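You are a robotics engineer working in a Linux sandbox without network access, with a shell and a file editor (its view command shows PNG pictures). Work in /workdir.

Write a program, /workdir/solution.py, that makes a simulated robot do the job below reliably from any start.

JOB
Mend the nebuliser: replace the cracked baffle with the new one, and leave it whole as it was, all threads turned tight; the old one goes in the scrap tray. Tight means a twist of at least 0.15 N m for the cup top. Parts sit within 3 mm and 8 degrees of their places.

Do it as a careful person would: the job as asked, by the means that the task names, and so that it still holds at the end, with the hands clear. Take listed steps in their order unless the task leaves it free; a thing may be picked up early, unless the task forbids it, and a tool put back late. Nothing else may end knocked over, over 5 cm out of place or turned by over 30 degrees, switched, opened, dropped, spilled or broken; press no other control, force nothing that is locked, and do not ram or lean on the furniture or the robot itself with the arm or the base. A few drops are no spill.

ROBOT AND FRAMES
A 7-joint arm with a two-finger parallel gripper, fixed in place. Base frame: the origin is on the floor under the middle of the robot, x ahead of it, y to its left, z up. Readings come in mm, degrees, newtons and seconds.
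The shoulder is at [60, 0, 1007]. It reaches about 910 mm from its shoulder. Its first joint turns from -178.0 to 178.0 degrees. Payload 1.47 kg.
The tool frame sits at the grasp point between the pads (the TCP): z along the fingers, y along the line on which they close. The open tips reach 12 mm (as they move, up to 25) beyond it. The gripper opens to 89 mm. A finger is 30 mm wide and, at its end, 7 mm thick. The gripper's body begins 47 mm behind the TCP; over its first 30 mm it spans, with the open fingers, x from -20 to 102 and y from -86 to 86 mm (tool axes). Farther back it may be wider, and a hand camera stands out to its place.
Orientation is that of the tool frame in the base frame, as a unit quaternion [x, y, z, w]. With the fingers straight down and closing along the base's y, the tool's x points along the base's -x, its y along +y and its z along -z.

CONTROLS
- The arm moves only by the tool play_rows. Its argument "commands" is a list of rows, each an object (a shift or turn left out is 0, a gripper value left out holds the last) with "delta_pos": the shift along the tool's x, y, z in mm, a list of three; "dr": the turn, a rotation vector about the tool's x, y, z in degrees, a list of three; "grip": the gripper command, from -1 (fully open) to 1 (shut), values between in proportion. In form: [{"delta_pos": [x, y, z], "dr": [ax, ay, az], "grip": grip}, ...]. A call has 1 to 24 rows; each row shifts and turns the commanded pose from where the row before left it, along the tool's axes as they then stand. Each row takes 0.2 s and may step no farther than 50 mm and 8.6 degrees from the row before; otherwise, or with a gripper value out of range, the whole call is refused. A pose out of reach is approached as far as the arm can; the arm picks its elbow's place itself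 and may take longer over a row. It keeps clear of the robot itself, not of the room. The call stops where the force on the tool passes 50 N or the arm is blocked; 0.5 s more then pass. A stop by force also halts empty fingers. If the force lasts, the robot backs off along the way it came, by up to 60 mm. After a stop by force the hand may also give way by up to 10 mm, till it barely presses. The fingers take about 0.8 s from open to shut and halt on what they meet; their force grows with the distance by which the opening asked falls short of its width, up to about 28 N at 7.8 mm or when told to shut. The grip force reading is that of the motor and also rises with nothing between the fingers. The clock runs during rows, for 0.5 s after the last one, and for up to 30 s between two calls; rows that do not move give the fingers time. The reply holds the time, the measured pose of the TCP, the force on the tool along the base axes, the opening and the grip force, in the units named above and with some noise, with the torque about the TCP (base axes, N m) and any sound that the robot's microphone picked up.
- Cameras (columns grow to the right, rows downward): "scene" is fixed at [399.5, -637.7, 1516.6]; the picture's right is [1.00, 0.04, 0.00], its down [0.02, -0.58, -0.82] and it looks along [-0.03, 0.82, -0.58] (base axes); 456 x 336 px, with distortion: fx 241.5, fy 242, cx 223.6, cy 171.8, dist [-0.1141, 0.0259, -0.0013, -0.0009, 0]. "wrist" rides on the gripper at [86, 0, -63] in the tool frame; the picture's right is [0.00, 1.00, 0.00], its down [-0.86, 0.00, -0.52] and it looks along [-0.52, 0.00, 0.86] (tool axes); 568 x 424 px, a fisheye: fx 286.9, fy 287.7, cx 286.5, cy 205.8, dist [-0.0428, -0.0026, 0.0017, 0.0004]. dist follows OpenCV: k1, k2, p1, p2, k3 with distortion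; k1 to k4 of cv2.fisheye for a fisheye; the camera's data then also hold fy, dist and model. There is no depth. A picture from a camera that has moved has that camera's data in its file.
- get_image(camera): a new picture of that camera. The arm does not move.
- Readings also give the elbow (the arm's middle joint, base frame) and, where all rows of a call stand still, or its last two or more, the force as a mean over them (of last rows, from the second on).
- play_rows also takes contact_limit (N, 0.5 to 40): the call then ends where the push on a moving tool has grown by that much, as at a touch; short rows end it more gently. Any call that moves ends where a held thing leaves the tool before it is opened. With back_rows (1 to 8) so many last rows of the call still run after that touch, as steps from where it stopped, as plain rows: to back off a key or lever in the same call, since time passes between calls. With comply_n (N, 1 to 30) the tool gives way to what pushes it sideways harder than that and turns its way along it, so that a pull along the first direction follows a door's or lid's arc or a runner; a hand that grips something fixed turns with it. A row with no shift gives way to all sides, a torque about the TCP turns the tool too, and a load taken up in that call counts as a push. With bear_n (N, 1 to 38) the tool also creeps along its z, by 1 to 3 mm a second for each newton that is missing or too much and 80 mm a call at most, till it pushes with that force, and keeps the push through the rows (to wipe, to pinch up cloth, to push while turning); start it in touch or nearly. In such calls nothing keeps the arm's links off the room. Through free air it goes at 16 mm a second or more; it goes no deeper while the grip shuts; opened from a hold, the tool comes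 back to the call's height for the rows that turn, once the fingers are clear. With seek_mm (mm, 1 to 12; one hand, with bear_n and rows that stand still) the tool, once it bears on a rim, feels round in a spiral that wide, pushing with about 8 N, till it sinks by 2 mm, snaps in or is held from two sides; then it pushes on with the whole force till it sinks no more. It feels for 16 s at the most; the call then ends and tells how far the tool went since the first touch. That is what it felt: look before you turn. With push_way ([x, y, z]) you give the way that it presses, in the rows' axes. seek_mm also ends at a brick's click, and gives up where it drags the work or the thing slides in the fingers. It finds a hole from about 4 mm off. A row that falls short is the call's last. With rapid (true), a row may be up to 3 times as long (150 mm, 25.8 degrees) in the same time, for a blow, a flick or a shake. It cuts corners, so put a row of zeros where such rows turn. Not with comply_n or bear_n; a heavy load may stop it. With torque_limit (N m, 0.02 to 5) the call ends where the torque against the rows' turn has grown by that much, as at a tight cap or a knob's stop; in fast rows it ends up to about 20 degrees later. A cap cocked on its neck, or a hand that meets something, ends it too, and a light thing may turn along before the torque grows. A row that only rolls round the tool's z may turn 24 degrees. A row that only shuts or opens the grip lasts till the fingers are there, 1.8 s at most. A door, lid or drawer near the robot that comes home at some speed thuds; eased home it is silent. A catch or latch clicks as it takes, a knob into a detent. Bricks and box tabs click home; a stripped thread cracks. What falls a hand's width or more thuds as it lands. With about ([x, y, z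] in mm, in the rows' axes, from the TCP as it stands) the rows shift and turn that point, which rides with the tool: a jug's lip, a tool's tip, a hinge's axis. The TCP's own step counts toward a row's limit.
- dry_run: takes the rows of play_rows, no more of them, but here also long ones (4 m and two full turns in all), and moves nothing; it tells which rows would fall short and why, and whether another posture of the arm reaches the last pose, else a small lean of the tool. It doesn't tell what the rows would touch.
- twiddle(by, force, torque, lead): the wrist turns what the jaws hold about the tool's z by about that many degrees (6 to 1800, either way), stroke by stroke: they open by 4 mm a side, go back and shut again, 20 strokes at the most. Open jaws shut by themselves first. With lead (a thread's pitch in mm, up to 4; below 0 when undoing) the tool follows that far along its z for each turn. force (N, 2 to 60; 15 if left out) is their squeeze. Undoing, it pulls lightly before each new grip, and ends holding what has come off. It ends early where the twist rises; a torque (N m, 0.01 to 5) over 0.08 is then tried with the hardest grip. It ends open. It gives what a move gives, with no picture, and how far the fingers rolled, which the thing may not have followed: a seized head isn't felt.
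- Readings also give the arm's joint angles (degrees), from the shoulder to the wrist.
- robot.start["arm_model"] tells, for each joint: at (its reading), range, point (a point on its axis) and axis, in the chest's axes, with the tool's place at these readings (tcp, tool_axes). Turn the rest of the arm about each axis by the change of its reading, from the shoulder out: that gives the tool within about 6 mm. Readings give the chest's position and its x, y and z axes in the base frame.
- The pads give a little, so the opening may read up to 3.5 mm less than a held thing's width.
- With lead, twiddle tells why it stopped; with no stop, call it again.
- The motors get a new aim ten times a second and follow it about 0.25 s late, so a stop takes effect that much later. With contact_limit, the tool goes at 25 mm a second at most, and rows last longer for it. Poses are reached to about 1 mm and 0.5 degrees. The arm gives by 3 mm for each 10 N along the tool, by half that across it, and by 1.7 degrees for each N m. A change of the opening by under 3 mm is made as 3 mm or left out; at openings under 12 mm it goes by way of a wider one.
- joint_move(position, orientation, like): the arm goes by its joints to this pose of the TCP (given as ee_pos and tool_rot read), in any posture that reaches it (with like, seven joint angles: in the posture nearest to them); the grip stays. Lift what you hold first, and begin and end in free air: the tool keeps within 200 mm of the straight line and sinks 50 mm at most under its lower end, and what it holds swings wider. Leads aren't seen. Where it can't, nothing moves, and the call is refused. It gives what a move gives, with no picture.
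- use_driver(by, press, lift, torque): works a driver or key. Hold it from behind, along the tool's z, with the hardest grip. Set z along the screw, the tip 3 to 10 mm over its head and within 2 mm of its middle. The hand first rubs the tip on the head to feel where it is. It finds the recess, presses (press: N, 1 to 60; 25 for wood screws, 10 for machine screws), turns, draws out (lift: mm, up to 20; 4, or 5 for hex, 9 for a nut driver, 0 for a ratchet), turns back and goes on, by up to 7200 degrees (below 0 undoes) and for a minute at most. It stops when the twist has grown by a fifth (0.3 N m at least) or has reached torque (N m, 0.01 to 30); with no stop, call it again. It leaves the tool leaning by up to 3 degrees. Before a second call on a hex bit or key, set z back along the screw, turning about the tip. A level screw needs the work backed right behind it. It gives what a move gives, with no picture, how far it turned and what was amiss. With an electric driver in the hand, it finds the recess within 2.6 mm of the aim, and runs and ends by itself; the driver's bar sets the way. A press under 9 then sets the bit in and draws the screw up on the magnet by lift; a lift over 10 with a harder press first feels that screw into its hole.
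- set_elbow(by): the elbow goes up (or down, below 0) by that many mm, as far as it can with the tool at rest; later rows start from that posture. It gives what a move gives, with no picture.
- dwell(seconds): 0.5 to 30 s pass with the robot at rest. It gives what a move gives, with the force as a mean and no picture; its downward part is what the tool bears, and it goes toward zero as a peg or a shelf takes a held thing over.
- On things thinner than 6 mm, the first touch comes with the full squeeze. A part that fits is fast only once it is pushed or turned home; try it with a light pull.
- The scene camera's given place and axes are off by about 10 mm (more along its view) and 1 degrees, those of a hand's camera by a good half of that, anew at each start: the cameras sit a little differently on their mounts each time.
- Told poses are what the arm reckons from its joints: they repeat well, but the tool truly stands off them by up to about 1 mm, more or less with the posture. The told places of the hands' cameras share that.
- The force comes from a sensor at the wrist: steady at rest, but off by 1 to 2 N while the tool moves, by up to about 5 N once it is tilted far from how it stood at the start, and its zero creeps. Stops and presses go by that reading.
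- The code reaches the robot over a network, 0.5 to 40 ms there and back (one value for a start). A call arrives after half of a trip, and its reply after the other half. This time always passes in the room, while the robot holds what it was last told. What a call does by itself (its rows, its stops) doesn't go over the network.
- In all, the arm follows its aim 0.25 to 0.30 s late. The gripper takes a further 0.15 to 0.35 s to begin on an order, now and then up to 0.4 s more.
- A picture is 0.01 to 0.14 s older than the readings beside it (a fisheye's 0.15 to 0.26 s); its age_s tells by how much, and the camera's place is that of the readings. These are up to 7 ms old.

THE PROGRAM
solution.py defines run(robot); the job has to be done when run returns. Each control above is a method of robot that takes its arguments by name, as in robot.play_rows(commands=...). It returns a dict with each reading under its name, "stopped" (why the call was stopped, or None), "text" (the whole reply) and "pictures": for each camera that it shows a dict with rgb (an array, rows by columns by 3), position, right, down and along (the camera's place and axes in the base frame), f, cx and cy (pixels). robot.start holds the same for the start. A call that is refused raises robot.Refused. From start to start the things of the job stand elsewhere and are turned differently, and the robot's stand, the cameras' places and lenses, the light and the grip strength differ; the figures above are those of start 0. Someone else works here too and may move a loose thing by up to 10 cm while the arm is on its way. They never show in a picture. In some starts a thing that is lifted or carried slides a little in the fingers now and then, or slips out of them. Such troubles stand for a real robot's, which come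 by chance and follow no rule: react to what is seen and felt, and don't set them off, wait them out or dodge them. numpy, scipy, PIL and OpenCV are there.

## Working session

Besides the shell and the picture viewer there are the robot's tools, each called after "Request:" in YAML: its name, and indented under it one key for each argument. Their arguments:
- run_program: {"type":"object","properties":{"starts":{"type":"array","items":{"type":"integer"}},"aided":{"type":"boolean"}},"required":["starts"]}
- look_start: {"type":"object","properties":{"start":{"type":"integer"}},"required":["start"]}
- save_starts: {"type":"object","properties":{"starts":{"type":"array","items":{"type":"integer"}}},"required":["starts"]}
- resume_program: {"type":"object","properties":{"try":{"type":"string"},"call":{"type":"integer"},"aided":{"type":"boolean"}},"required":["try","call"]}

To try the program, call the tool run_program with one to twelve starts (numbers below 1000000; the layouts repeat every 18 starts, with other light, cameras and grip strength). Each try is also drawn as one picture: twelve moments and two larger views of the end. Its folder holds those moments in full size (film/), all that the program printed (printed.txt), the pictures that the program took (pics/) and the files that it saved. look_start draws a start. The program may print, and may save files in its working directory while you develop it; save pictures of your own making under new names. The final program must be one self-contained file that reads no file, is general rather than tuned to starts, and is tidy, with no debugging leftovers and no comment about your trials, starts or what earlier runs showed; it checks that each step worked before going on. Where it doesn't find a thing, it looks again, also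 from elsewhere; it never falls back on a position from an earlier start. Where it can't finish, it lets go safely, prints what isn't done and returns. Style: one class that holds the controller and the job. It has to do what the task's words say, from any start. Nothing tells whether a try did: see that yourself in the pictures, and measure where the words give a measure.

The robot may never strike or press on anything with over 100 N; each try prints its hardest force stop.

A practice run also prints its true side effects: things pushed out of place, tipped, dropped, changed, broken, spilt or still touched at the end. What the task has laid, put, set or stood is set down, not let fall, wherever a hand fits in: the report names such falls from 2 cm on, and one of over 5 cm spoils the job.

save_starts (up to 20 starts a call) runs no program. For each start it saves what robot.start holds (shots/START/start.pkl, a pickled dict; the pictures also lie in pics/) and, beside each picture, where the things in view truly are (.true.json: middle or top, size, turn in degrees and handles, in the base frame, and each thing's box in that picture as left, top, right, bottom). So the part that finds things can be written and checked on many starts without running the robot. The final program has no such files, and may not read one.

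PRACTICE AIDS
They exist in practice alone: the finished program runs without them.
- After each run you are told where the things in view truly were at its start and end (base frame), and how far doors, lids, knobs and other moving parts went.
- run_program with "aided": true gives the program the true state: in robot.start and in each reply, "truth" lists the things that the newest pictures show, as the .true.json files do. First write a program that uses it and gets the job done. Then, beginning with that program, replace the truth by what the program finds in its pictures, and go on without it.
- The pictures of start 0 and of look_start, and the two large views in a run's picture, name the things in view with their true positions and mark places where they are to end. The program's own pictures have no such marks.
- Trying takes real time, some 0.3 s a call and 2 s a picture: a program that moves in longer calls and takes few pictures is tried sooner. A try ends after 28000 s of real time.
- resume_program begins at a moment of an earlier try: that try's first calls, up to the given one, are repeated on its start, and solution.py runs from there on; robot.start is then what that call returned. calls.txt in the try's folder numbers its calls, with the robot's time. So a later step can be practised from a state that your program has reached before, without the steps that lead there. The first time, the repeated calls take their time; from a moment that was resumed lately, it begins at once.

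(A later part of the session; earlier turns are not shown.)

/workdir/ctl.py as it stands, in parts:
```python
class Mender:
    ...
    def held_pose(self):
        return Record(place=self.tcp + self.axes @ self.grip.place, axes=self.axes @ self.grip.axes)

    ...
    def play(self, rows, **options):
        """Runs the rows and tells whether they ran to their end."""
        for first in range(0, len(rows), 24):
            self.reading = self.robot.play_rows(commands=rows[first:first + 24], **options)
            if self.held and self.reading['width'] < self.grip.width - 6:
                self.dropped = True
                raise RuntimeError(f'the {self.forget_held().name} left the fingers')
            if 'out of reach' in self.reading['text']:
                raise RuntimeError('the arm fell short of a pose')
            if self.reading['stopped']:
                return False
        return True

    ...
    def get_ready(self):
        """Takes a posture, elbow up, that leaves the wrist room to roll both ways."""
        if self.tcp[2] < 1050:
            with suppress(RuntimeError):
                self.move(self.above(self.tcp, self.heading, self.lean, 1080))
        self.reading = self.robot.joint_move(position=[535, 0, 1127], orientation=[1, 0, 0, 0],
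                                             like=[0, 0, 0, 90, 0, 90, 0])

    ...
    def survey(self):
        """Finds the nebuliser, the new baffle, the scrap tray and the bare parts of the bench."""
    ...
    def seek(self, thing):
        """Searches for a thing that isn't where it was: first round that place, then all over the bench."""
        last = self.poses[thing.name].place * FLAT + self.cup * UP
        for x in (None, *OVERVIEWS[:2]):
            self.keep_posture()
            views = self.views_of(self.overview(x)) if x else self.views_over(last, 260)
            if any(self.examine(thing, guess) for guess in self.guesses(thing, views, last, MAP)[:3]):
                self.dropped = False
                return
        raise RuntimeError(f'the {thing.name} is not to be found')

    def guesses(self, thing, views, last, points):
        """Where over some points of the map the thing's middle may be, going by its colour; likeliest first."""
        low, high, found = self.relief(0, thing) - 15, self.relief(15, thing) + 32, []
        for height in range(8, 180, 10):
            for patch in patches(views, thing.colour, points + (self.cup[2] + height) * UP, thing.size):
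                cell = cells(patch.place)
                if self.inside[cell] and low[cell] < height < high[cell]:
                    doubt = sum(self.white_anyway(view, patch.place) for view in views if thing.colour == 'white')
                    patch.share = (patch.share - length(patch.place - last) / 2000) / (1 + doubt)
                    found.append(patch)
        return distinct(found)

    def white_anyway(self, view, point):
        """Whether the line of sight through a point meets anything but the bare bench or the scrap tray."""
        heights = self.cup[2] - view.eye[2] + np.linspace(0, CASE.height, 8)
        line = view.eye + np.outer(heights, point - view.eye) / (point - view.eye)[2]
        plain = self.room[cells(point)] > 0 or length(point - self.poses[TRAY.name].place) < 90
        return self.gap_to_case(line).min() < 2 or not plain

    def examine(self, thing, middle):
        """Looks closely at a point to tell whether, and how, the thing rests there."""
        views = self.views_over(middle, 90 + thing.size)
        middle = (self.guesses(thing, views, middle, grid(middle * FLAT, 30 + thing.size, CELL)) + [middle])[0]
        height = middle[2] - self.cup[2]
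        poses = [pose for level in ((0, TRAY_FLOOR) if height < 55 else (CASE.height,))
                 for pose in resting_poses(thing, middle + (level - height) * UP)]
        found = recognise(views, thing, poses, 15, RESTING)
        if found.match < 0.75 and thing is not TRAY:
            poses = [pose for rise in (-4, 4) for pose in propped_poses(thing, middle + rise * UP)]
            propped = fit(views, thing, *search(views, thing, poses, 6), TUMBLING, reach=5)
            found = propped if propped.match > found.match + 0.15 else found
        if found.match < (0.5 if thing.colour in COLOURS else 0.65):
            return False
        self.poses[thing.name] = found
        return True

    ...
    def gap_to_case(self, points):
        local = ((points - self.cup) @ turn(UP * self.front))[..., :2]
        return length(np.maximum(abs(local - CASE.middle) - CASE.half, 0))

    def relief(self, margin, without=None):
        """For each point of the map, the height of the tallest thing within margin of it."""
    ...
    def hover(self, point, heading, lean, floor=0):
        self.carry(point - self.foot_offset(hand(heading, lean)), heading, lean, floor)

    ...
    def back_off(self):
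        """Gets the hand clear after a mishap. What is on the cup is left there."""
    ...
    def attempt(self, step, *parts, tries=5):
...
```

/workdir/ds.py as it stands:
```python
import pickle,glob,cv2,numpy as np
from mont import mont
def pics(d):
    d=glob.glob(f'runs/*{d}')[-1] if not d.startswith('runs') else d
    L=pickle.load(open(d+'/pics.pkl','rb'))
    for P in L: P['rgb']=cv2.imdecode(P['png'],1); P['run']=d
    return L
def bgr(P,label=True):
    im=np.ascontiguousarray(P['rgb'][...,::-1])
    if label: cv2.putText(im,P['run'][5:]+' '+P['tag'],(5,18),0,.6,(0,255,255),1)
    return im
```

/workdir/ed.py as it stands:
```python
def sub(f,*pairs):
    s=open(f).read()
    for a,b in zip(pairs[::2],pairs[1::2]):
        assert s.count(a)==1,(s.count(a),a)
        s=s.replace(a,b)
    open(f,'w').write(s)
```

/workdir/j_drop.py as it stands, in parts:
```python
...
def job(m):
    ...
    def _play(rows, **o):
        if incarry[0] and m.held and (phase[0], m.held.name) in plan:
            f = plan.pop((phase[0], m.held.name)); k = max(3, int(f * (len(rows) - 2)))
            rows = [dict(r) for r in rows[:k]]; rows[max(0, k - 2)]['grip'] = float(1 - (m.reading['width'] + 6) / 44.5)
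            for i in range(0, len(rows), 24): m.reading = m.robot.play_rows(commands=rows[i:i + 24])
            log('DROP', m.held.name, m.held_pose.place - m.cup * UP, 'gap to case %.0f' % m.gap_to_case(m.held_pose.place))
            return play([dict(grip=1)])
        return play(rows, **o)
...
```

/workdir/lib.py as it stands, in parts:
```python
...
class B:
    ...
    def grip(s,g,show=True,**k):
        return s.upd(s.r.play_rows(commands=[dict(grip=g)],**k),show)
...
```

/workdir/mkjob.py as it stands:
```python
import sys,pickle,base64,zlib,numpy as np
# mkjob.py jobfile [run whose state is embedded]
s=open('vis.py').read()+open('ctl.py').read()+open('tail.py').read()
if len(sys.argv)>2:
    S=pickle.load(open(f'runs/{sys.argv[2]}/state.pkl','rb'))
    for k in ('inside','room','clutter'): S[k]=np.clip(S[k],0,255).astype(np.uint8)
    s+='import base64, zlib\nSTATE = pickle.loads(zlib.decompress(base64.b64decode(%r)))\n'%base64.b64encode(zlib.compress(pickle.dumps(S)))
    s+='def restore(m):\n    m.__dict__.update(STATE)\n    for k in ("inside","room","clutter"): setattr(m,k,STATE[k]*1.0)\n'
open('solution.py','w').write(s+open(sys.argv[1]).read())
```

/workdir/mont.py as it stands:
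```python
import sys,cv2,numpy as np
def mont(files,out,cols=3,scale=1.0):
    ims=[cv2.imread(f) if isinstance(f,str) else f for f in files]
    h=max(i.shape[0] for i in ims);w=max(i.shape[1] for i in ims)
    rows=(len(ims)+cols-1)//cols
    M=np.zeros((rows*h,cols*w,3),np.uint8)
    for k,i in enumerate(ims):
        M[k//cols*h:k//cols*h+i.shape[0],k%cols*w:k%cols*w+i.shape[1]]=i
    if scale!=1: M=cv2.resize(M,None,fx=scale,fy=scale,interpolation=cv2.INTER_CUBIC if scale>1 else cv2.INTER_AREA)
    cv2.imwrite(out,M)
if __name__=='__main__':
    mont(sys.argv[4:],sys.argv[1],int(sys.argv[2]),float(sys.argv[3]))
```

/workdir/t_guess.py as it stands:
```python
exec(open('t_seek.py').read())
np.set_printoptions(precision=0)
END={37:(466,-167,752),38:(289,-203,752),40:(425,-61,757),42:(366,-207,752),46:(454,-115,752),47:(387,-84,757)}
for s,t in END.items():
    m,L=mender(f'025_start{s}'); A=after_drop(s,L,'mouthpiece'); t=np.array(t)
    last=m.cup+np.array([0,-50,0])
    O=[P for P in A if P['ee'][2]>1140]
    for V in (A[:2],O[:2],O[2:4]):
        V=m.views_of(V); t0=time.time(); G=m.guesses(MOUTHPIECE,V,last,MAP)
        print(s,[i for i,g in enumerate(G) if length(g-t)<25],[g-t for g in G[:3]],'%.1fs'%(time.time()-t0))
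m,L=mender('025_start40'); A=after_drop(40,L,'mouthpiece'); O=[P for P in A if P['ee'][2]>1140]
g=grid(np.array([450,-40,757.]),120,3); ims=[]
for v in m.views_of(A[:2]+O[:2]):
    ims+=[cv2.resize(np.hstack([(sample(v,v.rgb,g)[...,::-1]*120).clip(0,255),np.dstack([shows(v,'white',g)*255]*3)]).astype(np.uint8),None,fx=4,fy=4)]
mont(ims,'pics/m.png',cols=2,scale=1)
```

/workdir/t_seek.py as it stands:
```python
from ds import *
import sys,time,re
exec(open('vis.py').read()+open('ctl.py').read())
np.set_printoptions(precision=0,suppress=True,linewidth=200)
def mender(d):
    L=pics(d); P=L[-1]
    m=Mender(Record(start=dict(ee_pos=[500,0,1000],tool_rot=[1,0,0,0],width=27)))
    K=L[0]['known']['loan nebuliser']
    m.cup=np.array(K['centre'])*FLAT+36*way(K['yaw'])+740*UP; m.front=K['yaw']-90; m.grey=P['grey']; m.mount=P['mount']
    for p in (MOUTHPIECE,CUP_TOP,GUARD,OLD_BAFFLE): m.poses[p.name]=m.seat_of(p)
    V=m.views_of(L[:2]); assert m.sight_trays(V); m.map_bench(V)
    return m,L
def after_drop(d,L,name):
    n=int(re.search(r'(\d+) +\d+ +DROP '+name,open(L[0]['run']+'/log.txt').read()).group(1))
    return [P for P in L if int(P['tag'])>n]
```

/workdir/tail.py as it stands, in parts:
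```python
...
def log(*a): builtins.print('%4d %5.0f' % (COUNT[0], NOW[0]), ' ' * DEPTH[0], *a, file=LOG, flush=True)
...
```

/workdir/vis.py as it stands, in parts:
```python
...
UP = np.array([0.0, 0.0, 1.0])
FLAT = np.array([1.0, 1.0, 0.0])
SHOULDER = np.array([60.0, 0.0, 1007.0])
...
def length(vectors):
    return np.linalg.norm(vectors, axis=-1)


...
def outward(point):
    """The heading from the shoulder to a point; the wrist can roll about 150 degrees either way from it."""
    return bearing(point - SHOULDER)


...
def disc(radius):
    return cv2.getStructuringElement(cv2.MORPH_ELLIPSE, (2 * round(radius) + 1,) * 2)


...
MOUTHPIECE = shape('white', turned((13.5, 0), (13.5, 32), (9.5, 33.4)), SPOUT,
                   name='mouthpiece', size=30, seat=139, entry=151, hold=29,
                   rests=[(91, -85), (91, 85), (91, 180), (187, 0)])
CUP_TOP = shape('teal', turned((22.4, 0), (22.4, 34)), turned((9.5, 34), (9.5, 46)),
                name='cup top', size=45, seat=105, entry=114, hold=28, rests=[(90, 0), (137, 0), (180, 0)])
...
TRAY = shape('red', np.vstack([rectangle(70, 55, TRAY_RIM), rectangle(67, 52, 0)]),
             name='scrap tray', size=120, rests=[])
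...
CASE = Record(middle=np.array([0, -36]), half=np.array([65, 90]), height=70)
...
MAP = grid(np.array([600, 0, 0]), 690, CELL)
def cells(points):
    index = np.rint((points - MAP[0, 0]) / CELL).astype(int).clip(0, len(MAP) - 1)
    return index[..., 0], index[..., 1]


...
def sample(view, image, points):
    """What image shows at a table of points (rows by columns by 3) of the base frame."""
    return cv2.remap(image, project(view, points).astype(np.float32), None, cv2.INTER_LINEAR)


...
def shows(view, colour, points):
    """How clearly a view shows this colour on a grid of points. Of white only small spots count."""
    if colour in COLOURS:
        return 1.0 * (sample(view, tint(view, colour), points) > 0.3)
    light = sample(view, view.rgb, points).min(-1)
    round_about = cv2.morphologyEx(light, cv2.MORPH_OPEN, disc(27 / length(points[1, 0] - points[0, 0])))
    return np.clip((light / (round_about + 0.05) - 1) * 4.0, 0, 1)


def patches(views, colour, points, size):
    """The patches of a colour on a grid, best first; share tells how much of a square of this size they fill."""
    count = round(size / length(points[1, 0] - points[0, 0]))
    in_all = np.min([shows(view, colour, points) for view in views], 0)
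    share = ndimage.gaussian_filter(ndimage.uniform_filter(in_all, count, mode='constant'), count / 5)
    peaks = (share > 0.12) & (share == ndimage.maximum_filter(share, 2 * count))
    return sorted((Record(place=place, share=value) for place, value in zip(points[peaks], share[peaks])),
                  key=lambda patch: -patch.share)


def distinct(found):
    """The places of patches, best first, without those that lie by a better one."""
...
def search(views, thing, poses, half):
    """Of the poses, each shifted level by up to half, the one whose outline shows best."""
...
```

View /workdir/pics/m.png

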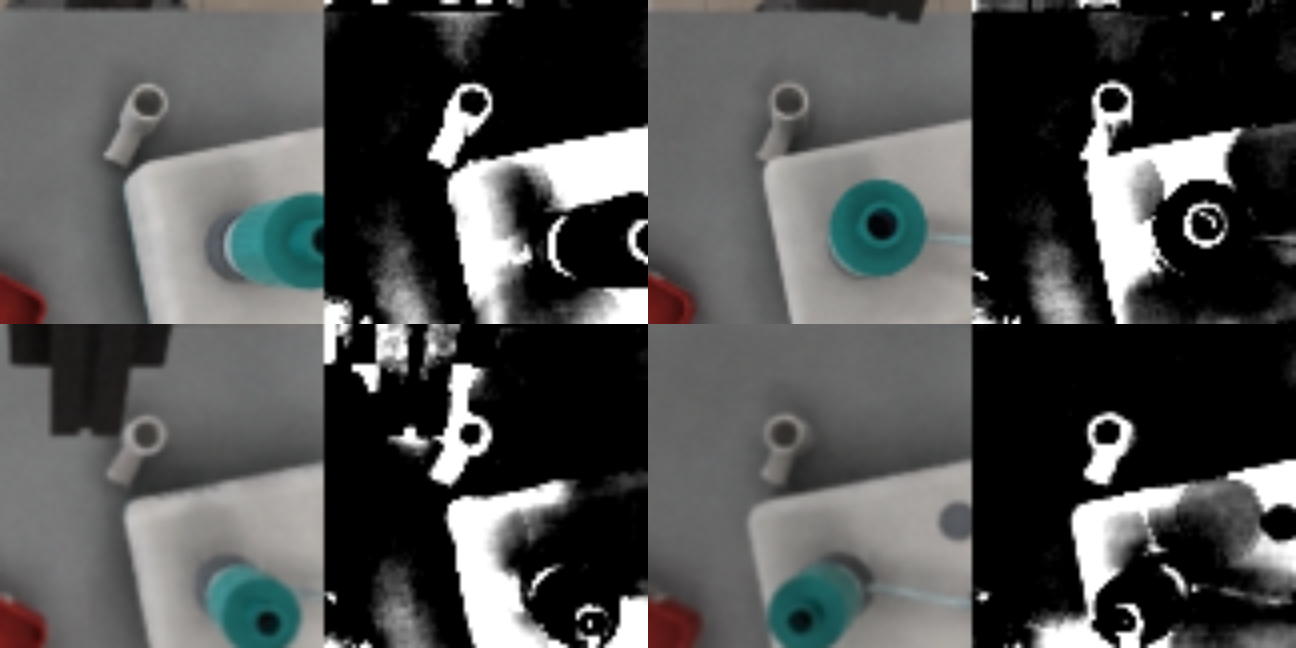

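```bash
cd /workdir && python - <<'E'
from ed import sub
s=open('ctl.py').read()
a=s.index("        low, high, found = self.relief(0, thing)"); b=s.index("    def examine(")
s=s[:a]+'''        low, high, found = self.relief(0, thing) - 15, self.relief(15, thing) + 32, []
        for height in range(8, 180, 10):
            level = points + (self.cup[2] + height) * UP
            possible = ((self.inside > 0) & (low < height) & (height < high))[cells(points)]
            weight = possible / (1 + length(level - last) / 600)
            if thing.colour == 'white':
                weight[~self.plain(views, level)] *= 0.3
            found += patches(views, thing.colour, level, thing.size, weight)
        return distinct(found)

    def plain(self, views, points):
        """Where the views have nothing white before or behind these points."""
        plain = ((self.room[cells(points)] > 0) | (self.gap_to_case(points) < 45)
                 | (length(points - self.poses[TRAY.name].place) < 100))
        for view, height in product(views, self.cup[2] + np.linspace(0, CASE.height, 3)):
            rays = points - view.eye
            plain &= self.gap_to_case(view.eye + rays * (height - view.eye[2]) / rays[..., 2:]) > 3
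        return plain

'''+s[b:]
open('ctl.py','w').write(s)
sub('vis.py','''    light = sample(view, view.rgb, points).min(-1)
    round_about = cv2.morphologyEx(light, cv2.MORPH_OPEN, disc(27 / length(points[1, 0] - points[0, 0])))
    return np.clip((light / (round_about + 0.05) - 1) * 4.0, 0, 1)
''','''    light, cell = sample(view, view.rgb, points).min(-1), length(points[1, 0] - points[0, 0])
    round_about = np.maximum(cv2.morphologyEx(light, cv2.MORPH_OPEN, disc(27 / cell)), 0.85)
    return cv2.morphologyEx(np.clip((light / round_about - 1.15) * 8, 0, 1), cv2.MORPH_CLOSE, disc(12 / cell))
''','def patches(views, colour, points, size):','def patches(views, colour, points, size, weight=1):',
'in_all = np.min([shows(view, colour, points) for view in views], 0)','in_all = weight * np.min([shows(view, colour, points) for view in views], 0)')
E
python t_guess.py | sed 's/array//g'
```

```text
37 [0] [([-4., 11.,  6.]), ([128., 116.,  46.]), ([104., 197.,  76.])] 3.1s
37 [0] [([-4., 11.,  6.]), ([ 95., 212.,  76.]), ([119., 242.,  56.])] 3.2s
37 [0] [([-4., 11.,  6.]), ([125., 113.,  46.]), ([101., 221.,  56.])] 3.3s
38 [1] [([185., 185.,  86.]), ([ 11., -10.,  16.]), ([56., 14., 76.])] 2.9s
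38 [0] [([ 8., -4., 16.]), ([77., 38., 46.]), ([170.,  38.,  46.])] 2.8s
38 [0] [([  5., -13.,   6.]), ([164.,  29.,  46.]), ([170., 146.,  66.])] 2.7s
40 [0] [([-14.,   7.,  11.]), ([136.,  37.,  41.]), ([58., 16., 41.])] 2.8s
40 [2] [([532., -65.,  11.]), ([541.,  76.,  11.]), ([-14.,   4.,  11.])] 2.8s
40 [] [([ 505., -116.,   -9.]), ([514.,  40.,  -9.]), ([139.,  37.,  41.])] 2.8s
42 [0] [([ 3., -6.,  6.]), ([147., 309.,  16.]), ([84., 69., 86.])] 2.8s
42 [0] [([ 3., -6.,  6.]), ([108., 102.,  46.]), ([ 96., 204.,  46.])] 2.6s
42 [0] [([ 3., -3.,  6.]), ([ 75., 192.,  46.]), ([132., 168.,  66.])] 2.5s
46 [0] [([11., -2.,  6.]), ([374., 289.,  -4.]), ([ 92., -14.,  46.])] 2.6s
46 [0] [([11., -2.,  6.]), ([236., 109.,  86.]), ([89.,  1., 76.])] 2.6s
46 [] [([95., -8., 56.]), ([197.,  58.,  46.]), ([179.,  82.,  86.])] 2.5s
47 [2] [([291., 168.,  11.]), ([258., 135.,  81.]), ([-9.,  9., 11.])] 2.5s
47 [5] [([297., 162.,  11.]), ([261., 153.,  71.]), ([246., 114.,  81.])] 2.5s
47 [] [([300., 165.,  11.]), ([267., 150.,  81.]), ([114.,  45.,  41.])] 2.5s
```

```bash
cd /workdir && python - <<'E'
s=open('ctl.py').read()
a=s.index("    def plain(self"); b=s.index("    def examine(")
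s=s[:a]+'''    def plain(self, view, points):
        """Where the view has nothing white before or behind these points."""
        rays = points - view.eye
        ground, *higher = (view.eye + rays * (self.cup[2] + height - view.eye[2]) / rays[..., 2:]
                           for height in np.linspace(0, CASE.height, 3))
        gap = np.min([self.gap_to_case(level) for level in (ground, *higher)], 0)
        in_tray = length(ground - self.poses[TRAY.name].place) < 90
        return (gap > 3) & ((gap < 40) | (self.room[cells(ground)] > 6) | in_tray)

'''+s[b:]
s=s.replace("weight[~self.plain(views, level)] *= 0.3","weight[~np.all([self.plain(view, level) for view in views], 0)] *= 0.3")
open('ctl.py','w').write(s)
E
python t_guess.py | sed 's/array//g' | cut -c1-50 | paste - - -
python - <<'E'
from ed import sub
sub('j_drop.py',"            return play([dict(grip=1)])","            m.reading = m.robot.play_rows(commands=[{}] * 2 + [dict(delta_pos=(20 * UP @ m.axes).tolist())] * 2)\n            return play([dict(grip=1)])")
E
python mkjob.py j_drop.py && python -c "import solution"; grep -h -B1 -A2 -E "left the (tool|fingers)" runs/019*/log.txt | cut -c1-260 | head -20
```

```text
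37 [0] [([-4., 11.,  6.]), ([128., 116.,  46.]), (	37 [0] [([-4., 11.,  6.]), ([ 95., 212.,  76.]), (	37 [0] [([-4., 11.,  6.]), ([125., 113.,  46.]), (
38 [] [([179., 251.,  16.]), ([182., 188.,  76.]),	38 [0] [([ 8., -7.,  6.]), ([77., 38., 46.]), ([17	38 [0] [([  5., -13.,   6.]), ([164.,  29.,  46.])
40 [0] [([-14.,   7.,  11.]), ([136.,  37.,  41.])	40 [0] [([-14.,   4.,  11.]), ([55., 13., 41.]), (	40 [] [([ 436., -176.,   71.]), ([511.,  43.,  -9.
42 [0] [([ 3., -6.,  6.]), ([84., 69., 86.]), ([13	42 [0] [([ 3., -6.,  6.]), ([108., 102.,  46.]), (	42 [0] [([ 3., -3.,  6.]), ([ 75., 192.,  46.]), (
46 [0] [([11., -2.,  6.]), ([374., 289.,  -4.]), (	46 [0] [([11., -2.,  6.]), ([236., 109.,  86.]), (	46 [] [([95., -8., 56.]), ([197.,  58.,  46.]), ([
47 [2] [([297., 177.,  11.]), ([258., 135.,  81.])	47 [6] [([300., 171.,  11.]), ([261., 153.,  71.])	47 [] [([300., 168.,  11.]), ([267., 150.,  81.]),
  39    64     MOVED mouthpiece [415.0, -84.0, 955.0] [474.0, -333.0, 762.0] 133.0 160
  39    66     # [ 372.8 -242.5  866.2] 0.0 ['heard: thud', 'stopped in row 9: the held thing left the tool; the commanded pose is now the measured one']
  39    66  PRINT Trouble: the mouthpiece left the fingers.
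  40    66  MOVED mouthpiece [474.0, -333.0, 762.0] [478.0, -336.0, 761.0] 135.0 173
  40    69  > take_off mouthpiece
--
 182   301     MOVED cup top [353.0, 250.0, 807.0] [225.0, 241.0, 458.0] -55.0 95
 182   303     # [389.1 177.1 949.5] 24.3 ['heard: thud', 'stopped in row 8: the held thing left the tool; the commanded pose is now the measured one']
 182   303  PRINT Trouble: the cup top left the fingers.
 183   306  # [389.4 176.5 999.5] 0.0 ['heard: thud']
 183   306  > put_on cup top
--
  42    68     MOVED mouthpiece [535.0, -22.0, 956.0] [459.0, 116.0, 774.0] -48.0 98
  42    70     # [390.6  -2.5 897.7] 0.0 ['stopped in row 8: the held thing left the tool; the commanded pose is now the measured one']
  42    70  PRINT Trouble: the mouthpiece left the fingers.
  43    73  > take_off mouthpiece
  43    73   > pick mouthpiece
--
 134   230     MOVED cup top [548.0, -23.0, 877.0] [355.0, 79.0, 778.0] -50.0 58
 134   231     # [521.2 -17.6 946.9] 5.6 ['stopped in row 5: the held thing left the tool; the commanded pose is now the measured one']
```

```bash
cd /workdir && python - <<'E'
from ed import sub
sub('ctl.py','''            if self.held and self.reading['width'] < self.grip.width - 6:''','''            if self.held and ('left the tool' in self.reading['text'] or self.reading['width'] < self.grip.width - 6):''',
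'''        last = self.poses[thing.name].place * FLAT + self.cup * UP
''','''        last, tried = self.poses[thing.name].place * FLAT + self.cup * UP, []
''',
'''            if any(self.examine(thing, guess) for guess in self.guesses(thing, views, last, MAP)[:3]):
                self.dropped = False
                return
''','''            fresh = [guess for guess in self.guesses(thing, views, last, MAP)
                     if all(length(guess - other) > 20 for other in tried)][:3]
            if any(self.examine(thing, guess) for guess in fresh):
                self.dropped = False
                return
            tried += fresh
''')
E
cat > j_drop2.py <<'E'
BUDGET = 800
def drop(m, rng):
    room = np.minimum(m.inside, 170) - 3 * m.relief(30) - np.maximum(length((MAP - SHOULDER) * FLAT) - 600, 0) + rng.uniform(0, 40, m.inside.shape) - 0.1 * length((MAP - m.cup) * FLAT)
    p = MAP.reshape(-1, 3)[room.argmax()] + m.cup * UP
    m.hover(p, outward(p) + rng.uniform(-130, 130), 0, floor=rng.uniform(25, 80))
    m.reading = m.robot.play_rows(commands=[dict(grip=float(1 - (m.reading['width'] + 8) / 44.5)), dict(dr=[0, 6, 0]), dict(dr=[0, 6, 0]), {}, {}, dict(dr=[0, -6, 0], delta_pos=[0, 0, -20]), dict(dr=[0, -6, 0])])
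    log('DROP', m.held.name, m.held_pose.place - m.cup * UP)
    with suppress(RuntimeError): m.play([dict(grip=1)])
    m.back_off()
def job(m):
    rng = np.random.default_rng(int(abs(sum(m.tcp)) * 10) + SEED)
    m.get_ready(); m.survey()
    for part, n in PLAN:
        ok = m.attempt(m.fetch, part)
        for i in range(n):
            if not ok: break
            drop(m, rng); c = COUNT[0]
            ok = m.attempt(m.fetch, part, tries=3)
            log('RESULT', part.name, ok, COUNT[0] - c, TRUTH[part.name]['centre'], TRUTH[part.name]['tilt'])
        if m.held: m.attempt(m.park)
        m.dropped = False; m.blocked = []
def print(*a): log('PRINT', *a)
SEED = 0; PLAN = [(MOUTHPIECE, 3), (CUP_TOP, 2)]
E
python mkjob.py j_drop2.py && python -c "import solution"
```

```text
(no output)
```

Request:
run_program:
  starts: [48,49,50,51,52,53,54,55]
  aided: true

```text
start 48: the program ran to its end; ended at 928 s after 444 calls; force stops 1, the hardest at 50 N; side effects: none; picture: runs/026_start48/film.png
truly, at the start (base frame, mm): loan nebuliser middle [481.0, 35.0, 797.0], turned -88.0 degrees; new baffle middle [512.0, 300.0, 764.0], turned -175.0 degrees; cup top middle [482.0, 0.0, 868.0], turned -88.0 degrees; mouthpiece middle [469.0, 0.0, 898.0], turned -88.0 degrees; scrap tray inside top [515.0, -214.0, 744.0], turned -119.0 degrees; white spares tray middle [492.0, 287.0, 744.0], turned -98.0 degrees
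truly, at the end (base frame, mm): loan nebuliser middle [480.0, 35.0, 797.0], turned -88.0 degrees; new baffle middle [512.0, 300.0, 764.0], turned -175.0 degrees; spray guard middle [481.0, 0.0, 853.0], turned -88.0 degrees; cup top middle [398.0, 192.0, 763.0], turned 41.0 degrees; mouthpiece middle [394.0, -130.0, 759.0], turned 168.0 degrees; scrap tray inside top [516.0, -214.0, 744.0], turned -119.0 degrees; white spares tray middle [492.0, 287.0, 744.0], turned -98.0 degrees; scrap tray middle [516.0, -214.0, 755.0], turned -119.0 degrees; nebuliser leaflet middle [838.0, 93.0, 873.0], turned -90.0 degrees
truly, parts that move: banknote checker power switch turns from 0 (shut) to 40 (open) degrees: -0 at the start, -0 to -0 on the way, -0 at the end

start 49: the program ran to its end; ended at 755 s after 359 calls; force stops 0; side effects: none; picture: runs/026_start49/film.png
truly, at the start (base frame, mm): loan nebuliser middle [492.0, 59.0, 797.0], turned -73.0 degrees; new baffle middle [563.0, 311.0, 764.0], turned -20.0 degrees; cup top middle [503.0, 25.0, 868.0], turned -73.0 degrees; mouthpiece middle [491.0, 22.0, 898.0], turned -73.0 degrees; scrap tray inside top [562.0, -172.0, 744.0], turned -65.0 degrees; white spares tray middle [553.0, 316.0, 744.0], turned -92.0 degrees
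truly, at the end (base frame, mm): loan nebuliser middle [492.0, 58.0, 797.0], turned -73.0 degrees; new baffle middle [563.0, 311.0, 764.0], turned -20.0 degrees; spray guard middle [502.0, 25.0, 853.0], turned -73.0 degrees; cup top middle [451.0, 229.0, 763.0], turned -159.0 degrees; mouthpiece middle [453.0, -135.0, 757.0], turned 91.0 degrees; scrap tray inside top [562.0, -172.0, 744.0], turned -65.0 degrees; white spares tray middle [553.0, 316.0, 744.0], turned -92.0 degrees; nebuliser leaflet middle [762.0, 58.0, 873.0], turned -90.0 degrees; scrap tray middle [562.0, -172.0, 755.0], turned -65.0 degrees

start 50: the program ran to its end; ended at 811 s after 386 calls; force stops 0; side effects: none; picture: runs/026_start50/film.png
truly, at the start (base frame, mm): loan nebuliser middle [535.0, -23.0, 797.0], turned -99.0 degrees; new baffle middle [504.0, 166.0, 764.0], turned -91.0 degrees; cup top middle [529.0, -58.0, 868.0], turned -99.0 degrees; mouthpiece middle [517.0, -56.0, 898.0], turned -99.0 degrees; scrap tray inside top [539.0, -252.0, 744.0], turned -113.0 degrees; green t-shirt middle [447.0, -513.0, 792.0], its own corners (two of the hem, then the upper outer ends) [[557.0, -488.0, 795.0], [554.0, -564.0, 789.0], [475.0, -580.0, 791.0], [478.0, -451.0, 792.0]], the middle of its top edge [559.0, -511.0, 791.0], 28% lying open
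truly, at the end (base frame, mm): loan nebuliser middle [535.0, -19.0, 797.0], turned -101.0 degrees; new baffle middle [504.0, 166.0, 764.0], turned -91.0 degrees; spray guard middle [529.0, -54.0, 853.0], turned -101.0 degrees; cup top middle [415.0, -168.0, 763.0], turned -101.0 degrees; mouthpiece middle [455.0, -114.0, 752.0], turned 133.0 degrees; scrap tray inside top [539.0, -252.0, 744.0], turned -113.0 degrees; scrap tray middle [539.0, -252.0, 755.0], turned -113.0 degrees; green t-shirt middle [447.0, -513.0, 792.0], its own corners (two of the hem, then the upper outer ends) [[557.0, -488.0, 795.0], [554.0, -564.0, 789.0], [475.0, -580.0, 791.0], [478.0, -451.0, 792.0]], the middle of its top edge [559.0, -511.0, 791.0], 28% lying open; folded green t-shirt middle [466.0, -510.0, 771.0], turned -89.0 degrees; white spares tray middle [504.0, 166.0, 744.0], turned -91.0 degrees; folded green t-shirt middle [465.0, -518.0, 750.0], turned -91.0 degrees; nebuliser leaflet middle [778.0, -38.0, 873.0], turned -95.0 degrees

start 51: the program ran to its end; ended at 694 s after 326 calls; force stops 0; side effects: none; picture: runs/026_start51/film.png
truly, at the start (base frame, mm): loan nebuliser middle [539.0, -50.0, 797.0], turned -104.0 degrees; new baffle middle [538.0, 202.0, 764.0], turned -17.0 degrees; cup top middle [531.0, -84.0, 868.0], turned -104.0 degrees; mouthpiece middle [519.0, -81.0, 898.0], turned -104.0 degrees; scrap tray inside top [562.0, -300.0, 744.0], turned -99.0 degrees; white spares tray middle [568.0, 165.0, 744.0], turned -91.0 degrees
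truly, at the end (base frame, mm): loan nebuliser middle [539.0, -50.0, 797.0], turned -104.0 degrees; new baffle middle [538.0, 202.0, 764.0], turned -17.0 degrees; spray guard middle [531.0, -84.0, 853.0], turned -104.0 degrees; cup top middle [449.0, -203.0, 763.0], turned -112.0 degrees; mouthpiece middle [474.0, -391.0, 757.0], turned -85.0 degrees; scrap tray inside top [562.0, -300.0, 744.0], turned -99.0 degrees; scrap tray middle [562.0, -300.0, 755.0], turned -99.0 degrees; nebuliser leaflet middle [770.0, -141.0, 873.0], turned -90.0 degrees; green t-shirt middle [497.0, -563.0, 792.0], its own corners (two of the hem, then the upper outer ends) [[607.0, -538.0, 795.0], [604.0, -614.0, 789.0], [525.0, -630.0, 791.0], [528.0, -501.0, 792.0]], the middle of its top edge [609.0, -561.0, 791.0], 28% lying open; folded green t-shirt middle [516.0, -560.0, 771.0], turned -89.0 degrees; folded green t-shirt middle [515.0, -568.0, 750.0], turned -91.0 degrees; white spares tray middle [568.0, 165.0, 744.0], turned -91.0 degrees

start 52: the program ran to its end; ended at 361 s after 191 calls; force stops 0; side effects: none; picture: runs/026_start52/film.png
truly, at the start (base frame, mm): loan nebuliser middle [614.0, -132.0, 797.0], turned -80.0 degrees; new baffle middle [684.0, 109.0, 764.0], turned 1.0 degrees; cup top middle [620.0, -166.0, 868.0], turned -80.0 degrees; mouthpiece middle [608.0, -168.0, 898.0], turned -80.0 degrees; scrap tray inside top [665.0, -356.0, 744.0], turned -81.0 degrees; white spares tray middle [681.0, 76.0, 744.0], turned -67.0 degrees
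truly, at the end (base frame, mm): loan nebuliser middle [614.0, -132.0, 797.0], turned -80.0 degrees; new baffle middle [684.0, 109.0, 764.0], turned 1.0 degrees; spray guard middle [620.0, -166.0, 853.0], turned -80.0 degrees; cup top middle [558.0, 30.0, 763.0], turned -40.0 degrees; mouthpiece middle [583.0, -301.0, 757.0], turned -16.0 degrees; scrap tray inside top [665.0, -356.0, 744.0], turned -81.0 degrees; white spares tray middle [681.0, 76.0, 744.0], turned -67.0 degrees; scrap tray middle [665.0, -356.0, 755.0], turned -81.0 degrees; nebuliser leaflet middle [904.0, -233.0, 873.0], turned -90.0 degrees

start 53: the program ran to its end; ended at 777 s after 416 calls; force stops 0; side effects: none; picture: runs/026_start53/film.png
truly, at the start (base frame, mm): loan nebuliser middle [660.0, 51.0, 797.0], turned -83.0 degrees; new baffle middle [595.0, 258.0, 764.0], turned -173.0 degrees; cup top middle [664.0, 17.0, 868.0], turned -83.0 degrees; mouthpiece middle [652.0, 15.0, 898.0], turned -83.0 degrees; scrap tray inside top [609.0, -222.0, 744.0], turned -80.0 degrees
truly, at the end (base frame, mm): loan nebuliser middle [659.0, 51.0, 797.0], turned -83.0 degrees; new baffle middle [595.0, 258.0, 764.0], turned -173.0 degrees; spray guard middle [664.0, 17.0, 853.0], turned -83.0 degrees; cup top middle [505.0, -95.0, 763.0], turned 102.0 degrees; mouthpiece middle [503.0, 15.0, 759.0], turned -149.0 degrees; scrap tray inside top [609.0, -222.0, 744.0], turned -80.0 degrees; scrap tray middle [609.0, -222.0, 755.0], turned -80.0 degrees; white spares tray middle [613.0, 246.0, 744.0], turned -57.0 degrees; green t-shirt middle [547.0, -463.0, 792.0], its own corners (two of the hem, then the upper outer ends) [[657.0, -438.0, 795.0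], [654.0, -514.0, 789.0], [575.0, -530.0, 791.0], [578.0, -401.0, 792.0]], the middle of its top edge [659.0, -461.0, 791.0], 28% lying open; folded green t-shirt middle [566.0, -460.0, 771.0], turned -89.0 degrees; nebuliser leaflet middle [868.0, 32.0, 873.0], turned -91.0 degrees; folded green t-shirt middle [565.0, -468.0, 750.0], turned -91.0 degrees

start 54: the program ran to its end; ended at 807 s after 332 calls; force stops 0; side effects: nb top on the floor; picture: runs/026_start54/film.png
truly, at the start (base frame, mm): loan nebuliser middle [608.0, -31.0, 797.0], turned -73.0 degrees; new baffle middle [686.0, 165.0, 764.0], turned -97.0 degrees; cup top middle [619.0, -65.0, 868.0], turned -73.0 degrees; mouthpiece middle [607.0, -68.0, 898.0], turned -73.0 degrees; scrap tray inside top [738.0, -240.0, 744.0], turned -107.0 degrees
truly, at the end (base frame, mm): loan nebuliser middle [608.0, -31.0, 797.0], turned -73.0 degrees; new baffle middle [706.0, 155.0, 764.0], turned -93.0 degrees; spray guard middle [619.0, -65.0, 853.0], turned -73.0 degrees; cup top middle [109.0, -662.0, 23.0], turned -13.0 degrees; mouthpiece middle [671.0, 162.0, 757.0], turned -149.0 degrees; cracked baffle middle [619.0, -65.0, 852.0], turned -73.0 degrees; scrap tray inside top [738.0, -240.0, 744.0], turned -107.0 degrees

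start 55: the program ran to its end; ended at 721 s after 344 calls; force stops 0; side effects: nb top on the floor; picture: runs/026_start55/film.png
truly, at the start (base frame, mm): loan nebuliser middle [608.0, 26.0, 797.0], turned -71.0 degrees; new baffle middle [638.0, 274.0, 764.0], turned 97.0 degrees; cup top middle [619.0, -7.0, 868.0], turned -71.0 degrees; mouthpiece middle [608.0, -11.0, 898.0], turned -71.0 degrees; scrap tray inside top [621.0, -222.0, 744.0], turned -73.0 degrees
truly, at the end (base frame, mm): loan nebuliser middle [608.0, 26.0, 797.0], turned -71.0 degrees; new baffle middle [638.0, 274.0, 764.0], turned 97.0 degrees; spray guard middle [619.0, -8.0, 853.0], turned -71.0 degrees; cup top middle [293.0, 554.0, 23.0], turned -102.0 degrees; mouthpiece middle [487.0, -85.0, 759.0], turned 140.0 degrees; cracked baffle middle [619.0, -8.0, 852.0], turned -71.0 degrees; scrap tray inside top [621.0, -222.0, 744.0], turned -73.0 degrees
```

```bash
cd /workdir && cat > dsum.py <<'E'
import sys,glob,re
for d in sorted(x for a in sys.argv[1:] for x in glob.glob(f'runs/{a}*')):
    out=d[5:]
    for l in open(d+'/log.txt'):
        n=l[:4].strip()
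        if 'DROP' in l: out+='\n  %s DROP %s:'%(n,l.split('DROP ')[1][:5])
        elif (m:=re.search(r'< examine .* = (\w+) ([\d.]+) err \[(.*?)\] tilt (\S+)',l)): out+=' ex%s(%s)'%(('+',m[4]) if m[1]=='True' else ('-',m[2]))
        elif (m:=re.search(r'take_hold .* = None .*\] ([\d.]+)',l)) and 'DROP' in out: out+=' H%d'%float(m[1])
        elif (m:=re.search(r'free_spot (\S+)',l)) and 'DROP' in out: out+=' P%d'%float(m[1])
        elif 'set_down 0 = False' in l: out+=' sdF'
        elif 'Trouble' in l: out+=' [%s %s]'%(n,l.split('Trouble: ')[1].strip()[:34])
        elif 'passed its limit' in l: out+=' [%s FORCE]'%n
        elif 'RESULT' in l: out+=' => '+' '.join(re.search(r'(True|False) (\d+)',l).groups())
    print(out)
E
python dsum.py 026
```

```text
026_start48
  44 DROP mouth: ex+(173/173) [66 the fingers missed the mouthpiece.] ex+(173/173) H50 P66 H50 P1 H50 P58 H26 => True 90
  140 DROP mouth: ex-(0.49) ex-(0.32) ex-(0.26) ex-(0.25) ex-(0.24) ex-(0.25) [182 FORCE] [183 the arm was stopped on its way.] ex+(92/91) H50 P57 H26 => True 80
  226 DROP mouth: ex+(173/173) H51 P66 H50 P0 H50 P57 H26 => True 69 P0 H44 H44 H43
  332 DROP cup t: ex+(135/134) H55 P0 H43 P46 H44 P57 H44 => True 79
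  417 DROP cup t: ex+(0/0) H43 => True 15 P0
026_start49
  44 DROP mouth: ex+(173/173) ex+(173/173) ex+(173/173) ex+(173/173) ex+(173/173) ex+(173/173) [108 the mouthpiece does not stay where] ex+(173/173) ex+(173/173) ex+(173/173) ex+(173/173) ex+(173/173) ex+(173/173) [169 the mouthpiece does not stay where] ex-(0.33) ex+(173/173) ex+(173/173) ex-(0.33) ex+(173/173) ex+(173/173) ex+(173/173) ex-(0.26) ex+(173/173) [242 the mouthpiece does not stay where] => False 194 H44 H43 H44
  271 DROP cup t: ex+(90/90) H44 P0 H44 P57 H44 => True 51
  329 DROP cup t: ex+(0/0) H44 => True 18 P0
026_start50
  43 DROP mouth: ex-(0.30) ex-(0.33) ex+(173/173) [73 the fingers missed the mouthpiece.] ex+(173/173) H54 P66 H50 P1 H50 P57 H26 => True 97
  147 DROP mouth: ex+(173/173) H54 P66 H50 P1 H50 P57 H26 => True 71
  225 DROP mouth: ex+(92/91) [247 the fingers missed the mouthpiece.] ex+(92/91) [270 the fingers missed the mouthpiece.] ex+(92/91) [291 the fingers missed the mouthpiece.] => False 65 H43 H44 H44
  322 DROP cup t: ex+(0/0) H44 => True 18
  345 DROP cup t: ex+(0/0) H44 P10 H43 => True 31 P0
026_start51
  44 DROP mouth: ex+(173/173) H26 P66 ex-(0.73) ex-(0.47) ex-(0.36) ex-(0.42) ex-(0.18) ex-(0.40) ex-(0.34) ex-(0.38) ex-(0.16) [127 the mouthpiece is not to be found.] [132 something is in the way of the han] ex+(92/91) [154 the fingers missed the mouthpiece.] => False 107 H43 H44 H44
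  183 DROP cup t: ex+(138/137) ex+(138/137) ex+(138/137) ex+(138/137) [233 the cup top does not stay where it] [244 the fingers missed the cup top.] ex+(90/90) H45 P0 H43 P57 H43 => True 109
  299 DROP cup t: ex+(0/0) H44 => True 17 P0
026_start52
  43 DROP mouth: ex+(173/173) [62 the fingers missed the mouthpiece.] ex+(173/173) [80 the fingers missed the mouthpiece.] ex-(0.26) ex+(173/173) [107 the fingers missed the mouthpiece.] => False 65 H43 H44 H44
  139 DROP cup t: ex+(0/0) H43 => True 18
  164 DROP cup t: ex+(0/0) H43 => True 17 P0
026_start53
  42 DROP mouth: ex+(173/173) H50 P57 H50 P57 H27 => True 51
  99 DROP mouth: ex+(173/173) [121 the fingers missed the mouthpiece.] ex+(173/173) H50 P-33 H51 P66 H50 P1 H50 P57 H27 => True 106
  213 DROP mouth: ex+(110/115) H27 P-15 ex+(50/134) [266 the fingers missed the mouthpiece.] ex+(92/91) H50 P-1 H50 P58 H27 => True 106 P0 H44 H44 H43
  358 DROP cup t: ex+(0/0) H44 => True 27
  390 DROP cup t: ex+(0/0) H44 => True 16 P0
026_start54
  41 DROP mouth: ex-(0.45) ex-(0.31) ex-(0.45) ex+(92/89) ex+(92/91) [103 the fingers missed the mouthpiece.] ex-(0.30) ex-(0.28) ex-(0.30) ex-(0.46) ex-(0.36) ex-(0.27) ex-(0.30) ex-(0.39) ex-(0.30) [153 the mouthpiece is not to be found.] ex-(0.32) ex-(0.31) ex-(0.34) ex-(0.35) ex-(0.40) ex-(0.32) ex-(0.31) ex-(0.35) ex-(0.35) [205 the mouthpiece is not to be found.] => False 163 H43 H44 H44
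  233 DROP cup t: ex+(138/137) H44 P-33 H43 P57 H43 => True 52
  290 DROP cup t: [305 the cup top is not to be found.] [318 the cup top is not to be found.] [331 the cup top is not to be found.] => False 39
026_start55
  41 DROP mouth: ex+(92/91) H50 P1 H50 P58 H26 => True 53
  100 DROP mouth: ex-(0.63) ex-(0.33) ex-(0.31) ex-(0.31) ex-(0.29) ex-(0.22) ex-(0.31) ex-(0.32) ex-(0.39) [151 the mouthpiece is not to be found.] ex+(92/91) H50 P58 H26 => True 90
  196 DROP mouth: ex+(173/173) H50 P57 H50 P58 H26 => True 54 P0 H44 H44 H44
  290 DROP cup t: ex-(0.15) [309 the cup top is not to be found.] ex-(0.17) [326 the cup top is not to be found.] ex-(0.30) [343 the cup top is not to be found.] => False 51
```

```bash
cd /workdir && sed -n 58,64p runs/026_start52/calls.txt | cut -c1-200; for x in "52 43 62" "48 52 66" "49 52 66" "50 232 247" "51 50 75" "51 190 205"; do set -- $x; echo == $1; awk -v a=$2 -v b=$3 '$1>=a && $1<=b' runs/026_start$1/log.txt | grep -v -E "guesses|> pick|> park|> seek" | uniq | cut -c1-150; done
```

```text
58 105.9 s play_rows
59 105.9 s get_image
60 108.8 s play_rows
61 110.1 s play_rows
62 112.2 s play_rows
63 113.8 s play_rows
64 116.3 s play_rows
== 52
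  43    74  MOVED mouthpiece [586.0, -266.0, 851.0] [562.0, -328.0, 757.0] -23.0 173
  43    76  # [ 589.2 -259.   881.9] 34.8 ['heard: thud']
  43    76  DROP mouthpiece [ 589.4 -258.3  112.3]
  54    96    < examine mouthpiece [ 561.  -339.   758.1] = True 0.79 err [-0.  -0.9  4. ] tilt 173/173 yaw -180
  54    96   < grip_station mouthpiece = [[ 566.1 -331.4  774.8],-22.9,-16] 
  57   104   < spot mouthpiece = 2.1 at [ 558.8 -342.5  779.2] m=0.82 err [ 2.  -1.3  4. ] tilt 173/173 yaw -179 last 0.82
  57   104   < grip_station mouthpiece = [[ 568.1 -331.7  774.8],-21.6,-16] 
  59   106   < spot mouthpiece = 0.8 at [ 559.1 -343.   779.2] m=0.74 err [ 2.5 -1.9  4. ] tilt 173/173 yaw -179 last 0.74
  62   112  PRINT Trouble: the fingers missed the mouthpiece.
== 48
  55    97    < examine mouthpiece [447.  -84.  767.5] = True 0.76 err [-0.4  0.2  3.4] tilt 173/173 yaw 179
  55    97   < grip_station mouthpiece = [[457.3 -92.3 774.2],-97.4,-16] 
  58   106   < spot mouthpiece = 2.7 at [444.2 -88.9 778.6] m=0.74 err [-0.8 -2.4  3.4] tilt 173/173 yaw 180 last 0.74
  58   106   < grip_station mouthpiece = [[457.1 -95.  774.2],-96.1,-16] 
  60   108   < spot mouthpiece = 0.6 at [444.1 -89.6 778.6] m=0.68 err [-0.8 -3.   3.4] tilt 173/173 yaw -180 last 0.68
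  66   117  PRINT Trouble: the fingers missed the mouthpiece.
== 49
  57   101    < examine mouthpiece [ 447.  -135.   747.5] = True 0.96 err [-0.2 -0.3 -0.6] tilt 173/173 yaw -180
  57   101   < grip_station mouthpiece = [[ 465.5 -135.   771.1],1.2,-33] 
  60   110   < spot mouthpiece = None at [ 466.9 -135.   774.6] m=0.96 err [-0.2 -0.3 -0.6] tilt 173/173 yaw -180 last 0.35
== 50
 236   516    < examine mouthpiece [ 492. -123.  748.] = True 0.63 err [ 0.9 -0.1  0.7] tilt 92/91 yaw 122
 236   516   < grip_station mouthpiece = [[ 484.1 -134.1  771.6],-87.4,-33] 
 239   534   < spot mouthpiece = 0.7 at [ 496.2 -145.8  754.1] m=0.96 err [0.7 0.5 0.7] tilt 92/91 yaw 121 last 0.96
 239   534   < grip_station mouthpiece = [[ 483.9 -133.5  771.6],-88.0,-33] 
 241   536   < spot mouthpiece = 0.3 at [ 496.3 -146.   754.1] m=0.98 err [0.7 0.3 0.7] tilt 92/91 yaw 121 last 0.98
 246   541    MOVED mouthpiece [483.0, -127.0, 752.0] [476.0, -121.0, 756.0] 87.0 112
 247   543    MOVED mouthpiece [476.0, -121.0, 756.0] [474.0, -126.0, 752.0] 138.0 92
 247   546  PRINT Trouble: the fingers missed the mouthpiece.
== 51
  50    90    > get_ready [ 33   1 -33  90   0  89   0]
  59   104    < examine mouthpiece [ 492.  -153.   747.8] = True 0.81 err [ 0.1 -0.3  3.7] tilt 173/173 yaw 180
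  59   104   > get_ready [ 25 -11 -36 136 -11  43  16]
  61   111   < grip_station mouthpiece = [[ 490.1 -168.5  774.5],-91.1,-16] 
  64   117   < spot mouthpiece = 1.0 at [ 489.8 -154.   778.9] m=0.70 err [-0.4 -1.2  3.7] tilt 173/173 yaw -180 last 0.70
  64   117   < grip_station mouthpiece = [[ 489.7 -161.4  774.5],-90.6,-16] 
  66   118   < spot mouthpiece = 0.3 at [ 489.7 -154.3  778.9] m=0.74 err [-0.5 -1.4  3.7] tilt 173/173 yaw 180 last 0.65
  68   123   < take_hold mouthpiece = None [-8.2 -0.  -2.5] 26.8
  68   123   < free_spot 66.0 = [[ 432.  -384.   739.8],-45.9] 
  69   123   MOVED mouthpiece [489.0, -167.0, 757.0] [436.0, -348.0, 772.0] -143.0 160
  70   133   MOVED mouthpiece [436.0, -348.0, 772.0] [432.0, -384.0, 782.0] -136.0 91
  70   137   > set_down 0 [-62  50  17 143   1 -78 -14]
  71   137    < follow_grip view = None [-8.2 -0.  -2.5] m=0.65 err [-2.6  2.7  2.3] tilt 91/91 yaw 173
== 51
 194   458    < examine cup top [ 531.  -198.   767.8] = True 0.90 err [ 0.4 -0.6  4.1] tilt 138/137
 194   458   < grip_station cup top = [[ 531.3 -205.9  782.1],-89.8,-33] 
 197   467   < spot cup top = None at [ 519.7 -196.6  783.9] m=0.90 err [ 0.4 -0.6  4.1] tilt 138/137 last 0.40
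 205   479    < examine cup top [ 531.  -198.   757.8] = True 0.86 err [ 0.2 -0.9  4.1] tilt 138/137
 205   479   < grip_station cup top = [[ 531.1 -206.1  782.1],-89.7,-33] 
```

```bash
cd /workdir && cat > m3.py <<'E'
from ds import *
import sys
ims=[]
for a in sys.argv[4:]:
    s,n=a.split(':'); L=pics(f'{sys.argv[1]}_start{s}')
    for k in n.split(','): ims.append(bgr([P for P in L if int(P['tag'])<=int(k)][-1]))
mont(ims,'pics/m.png',cols=int(sys.argv[2]),scale=float(sys.argv[3]))
E
python m3.py 026 4 .75 52:62 48:66,182 49:57 50:73,247 51:62,72,154,196 54:103 55:108
```

```text
(no output)
```

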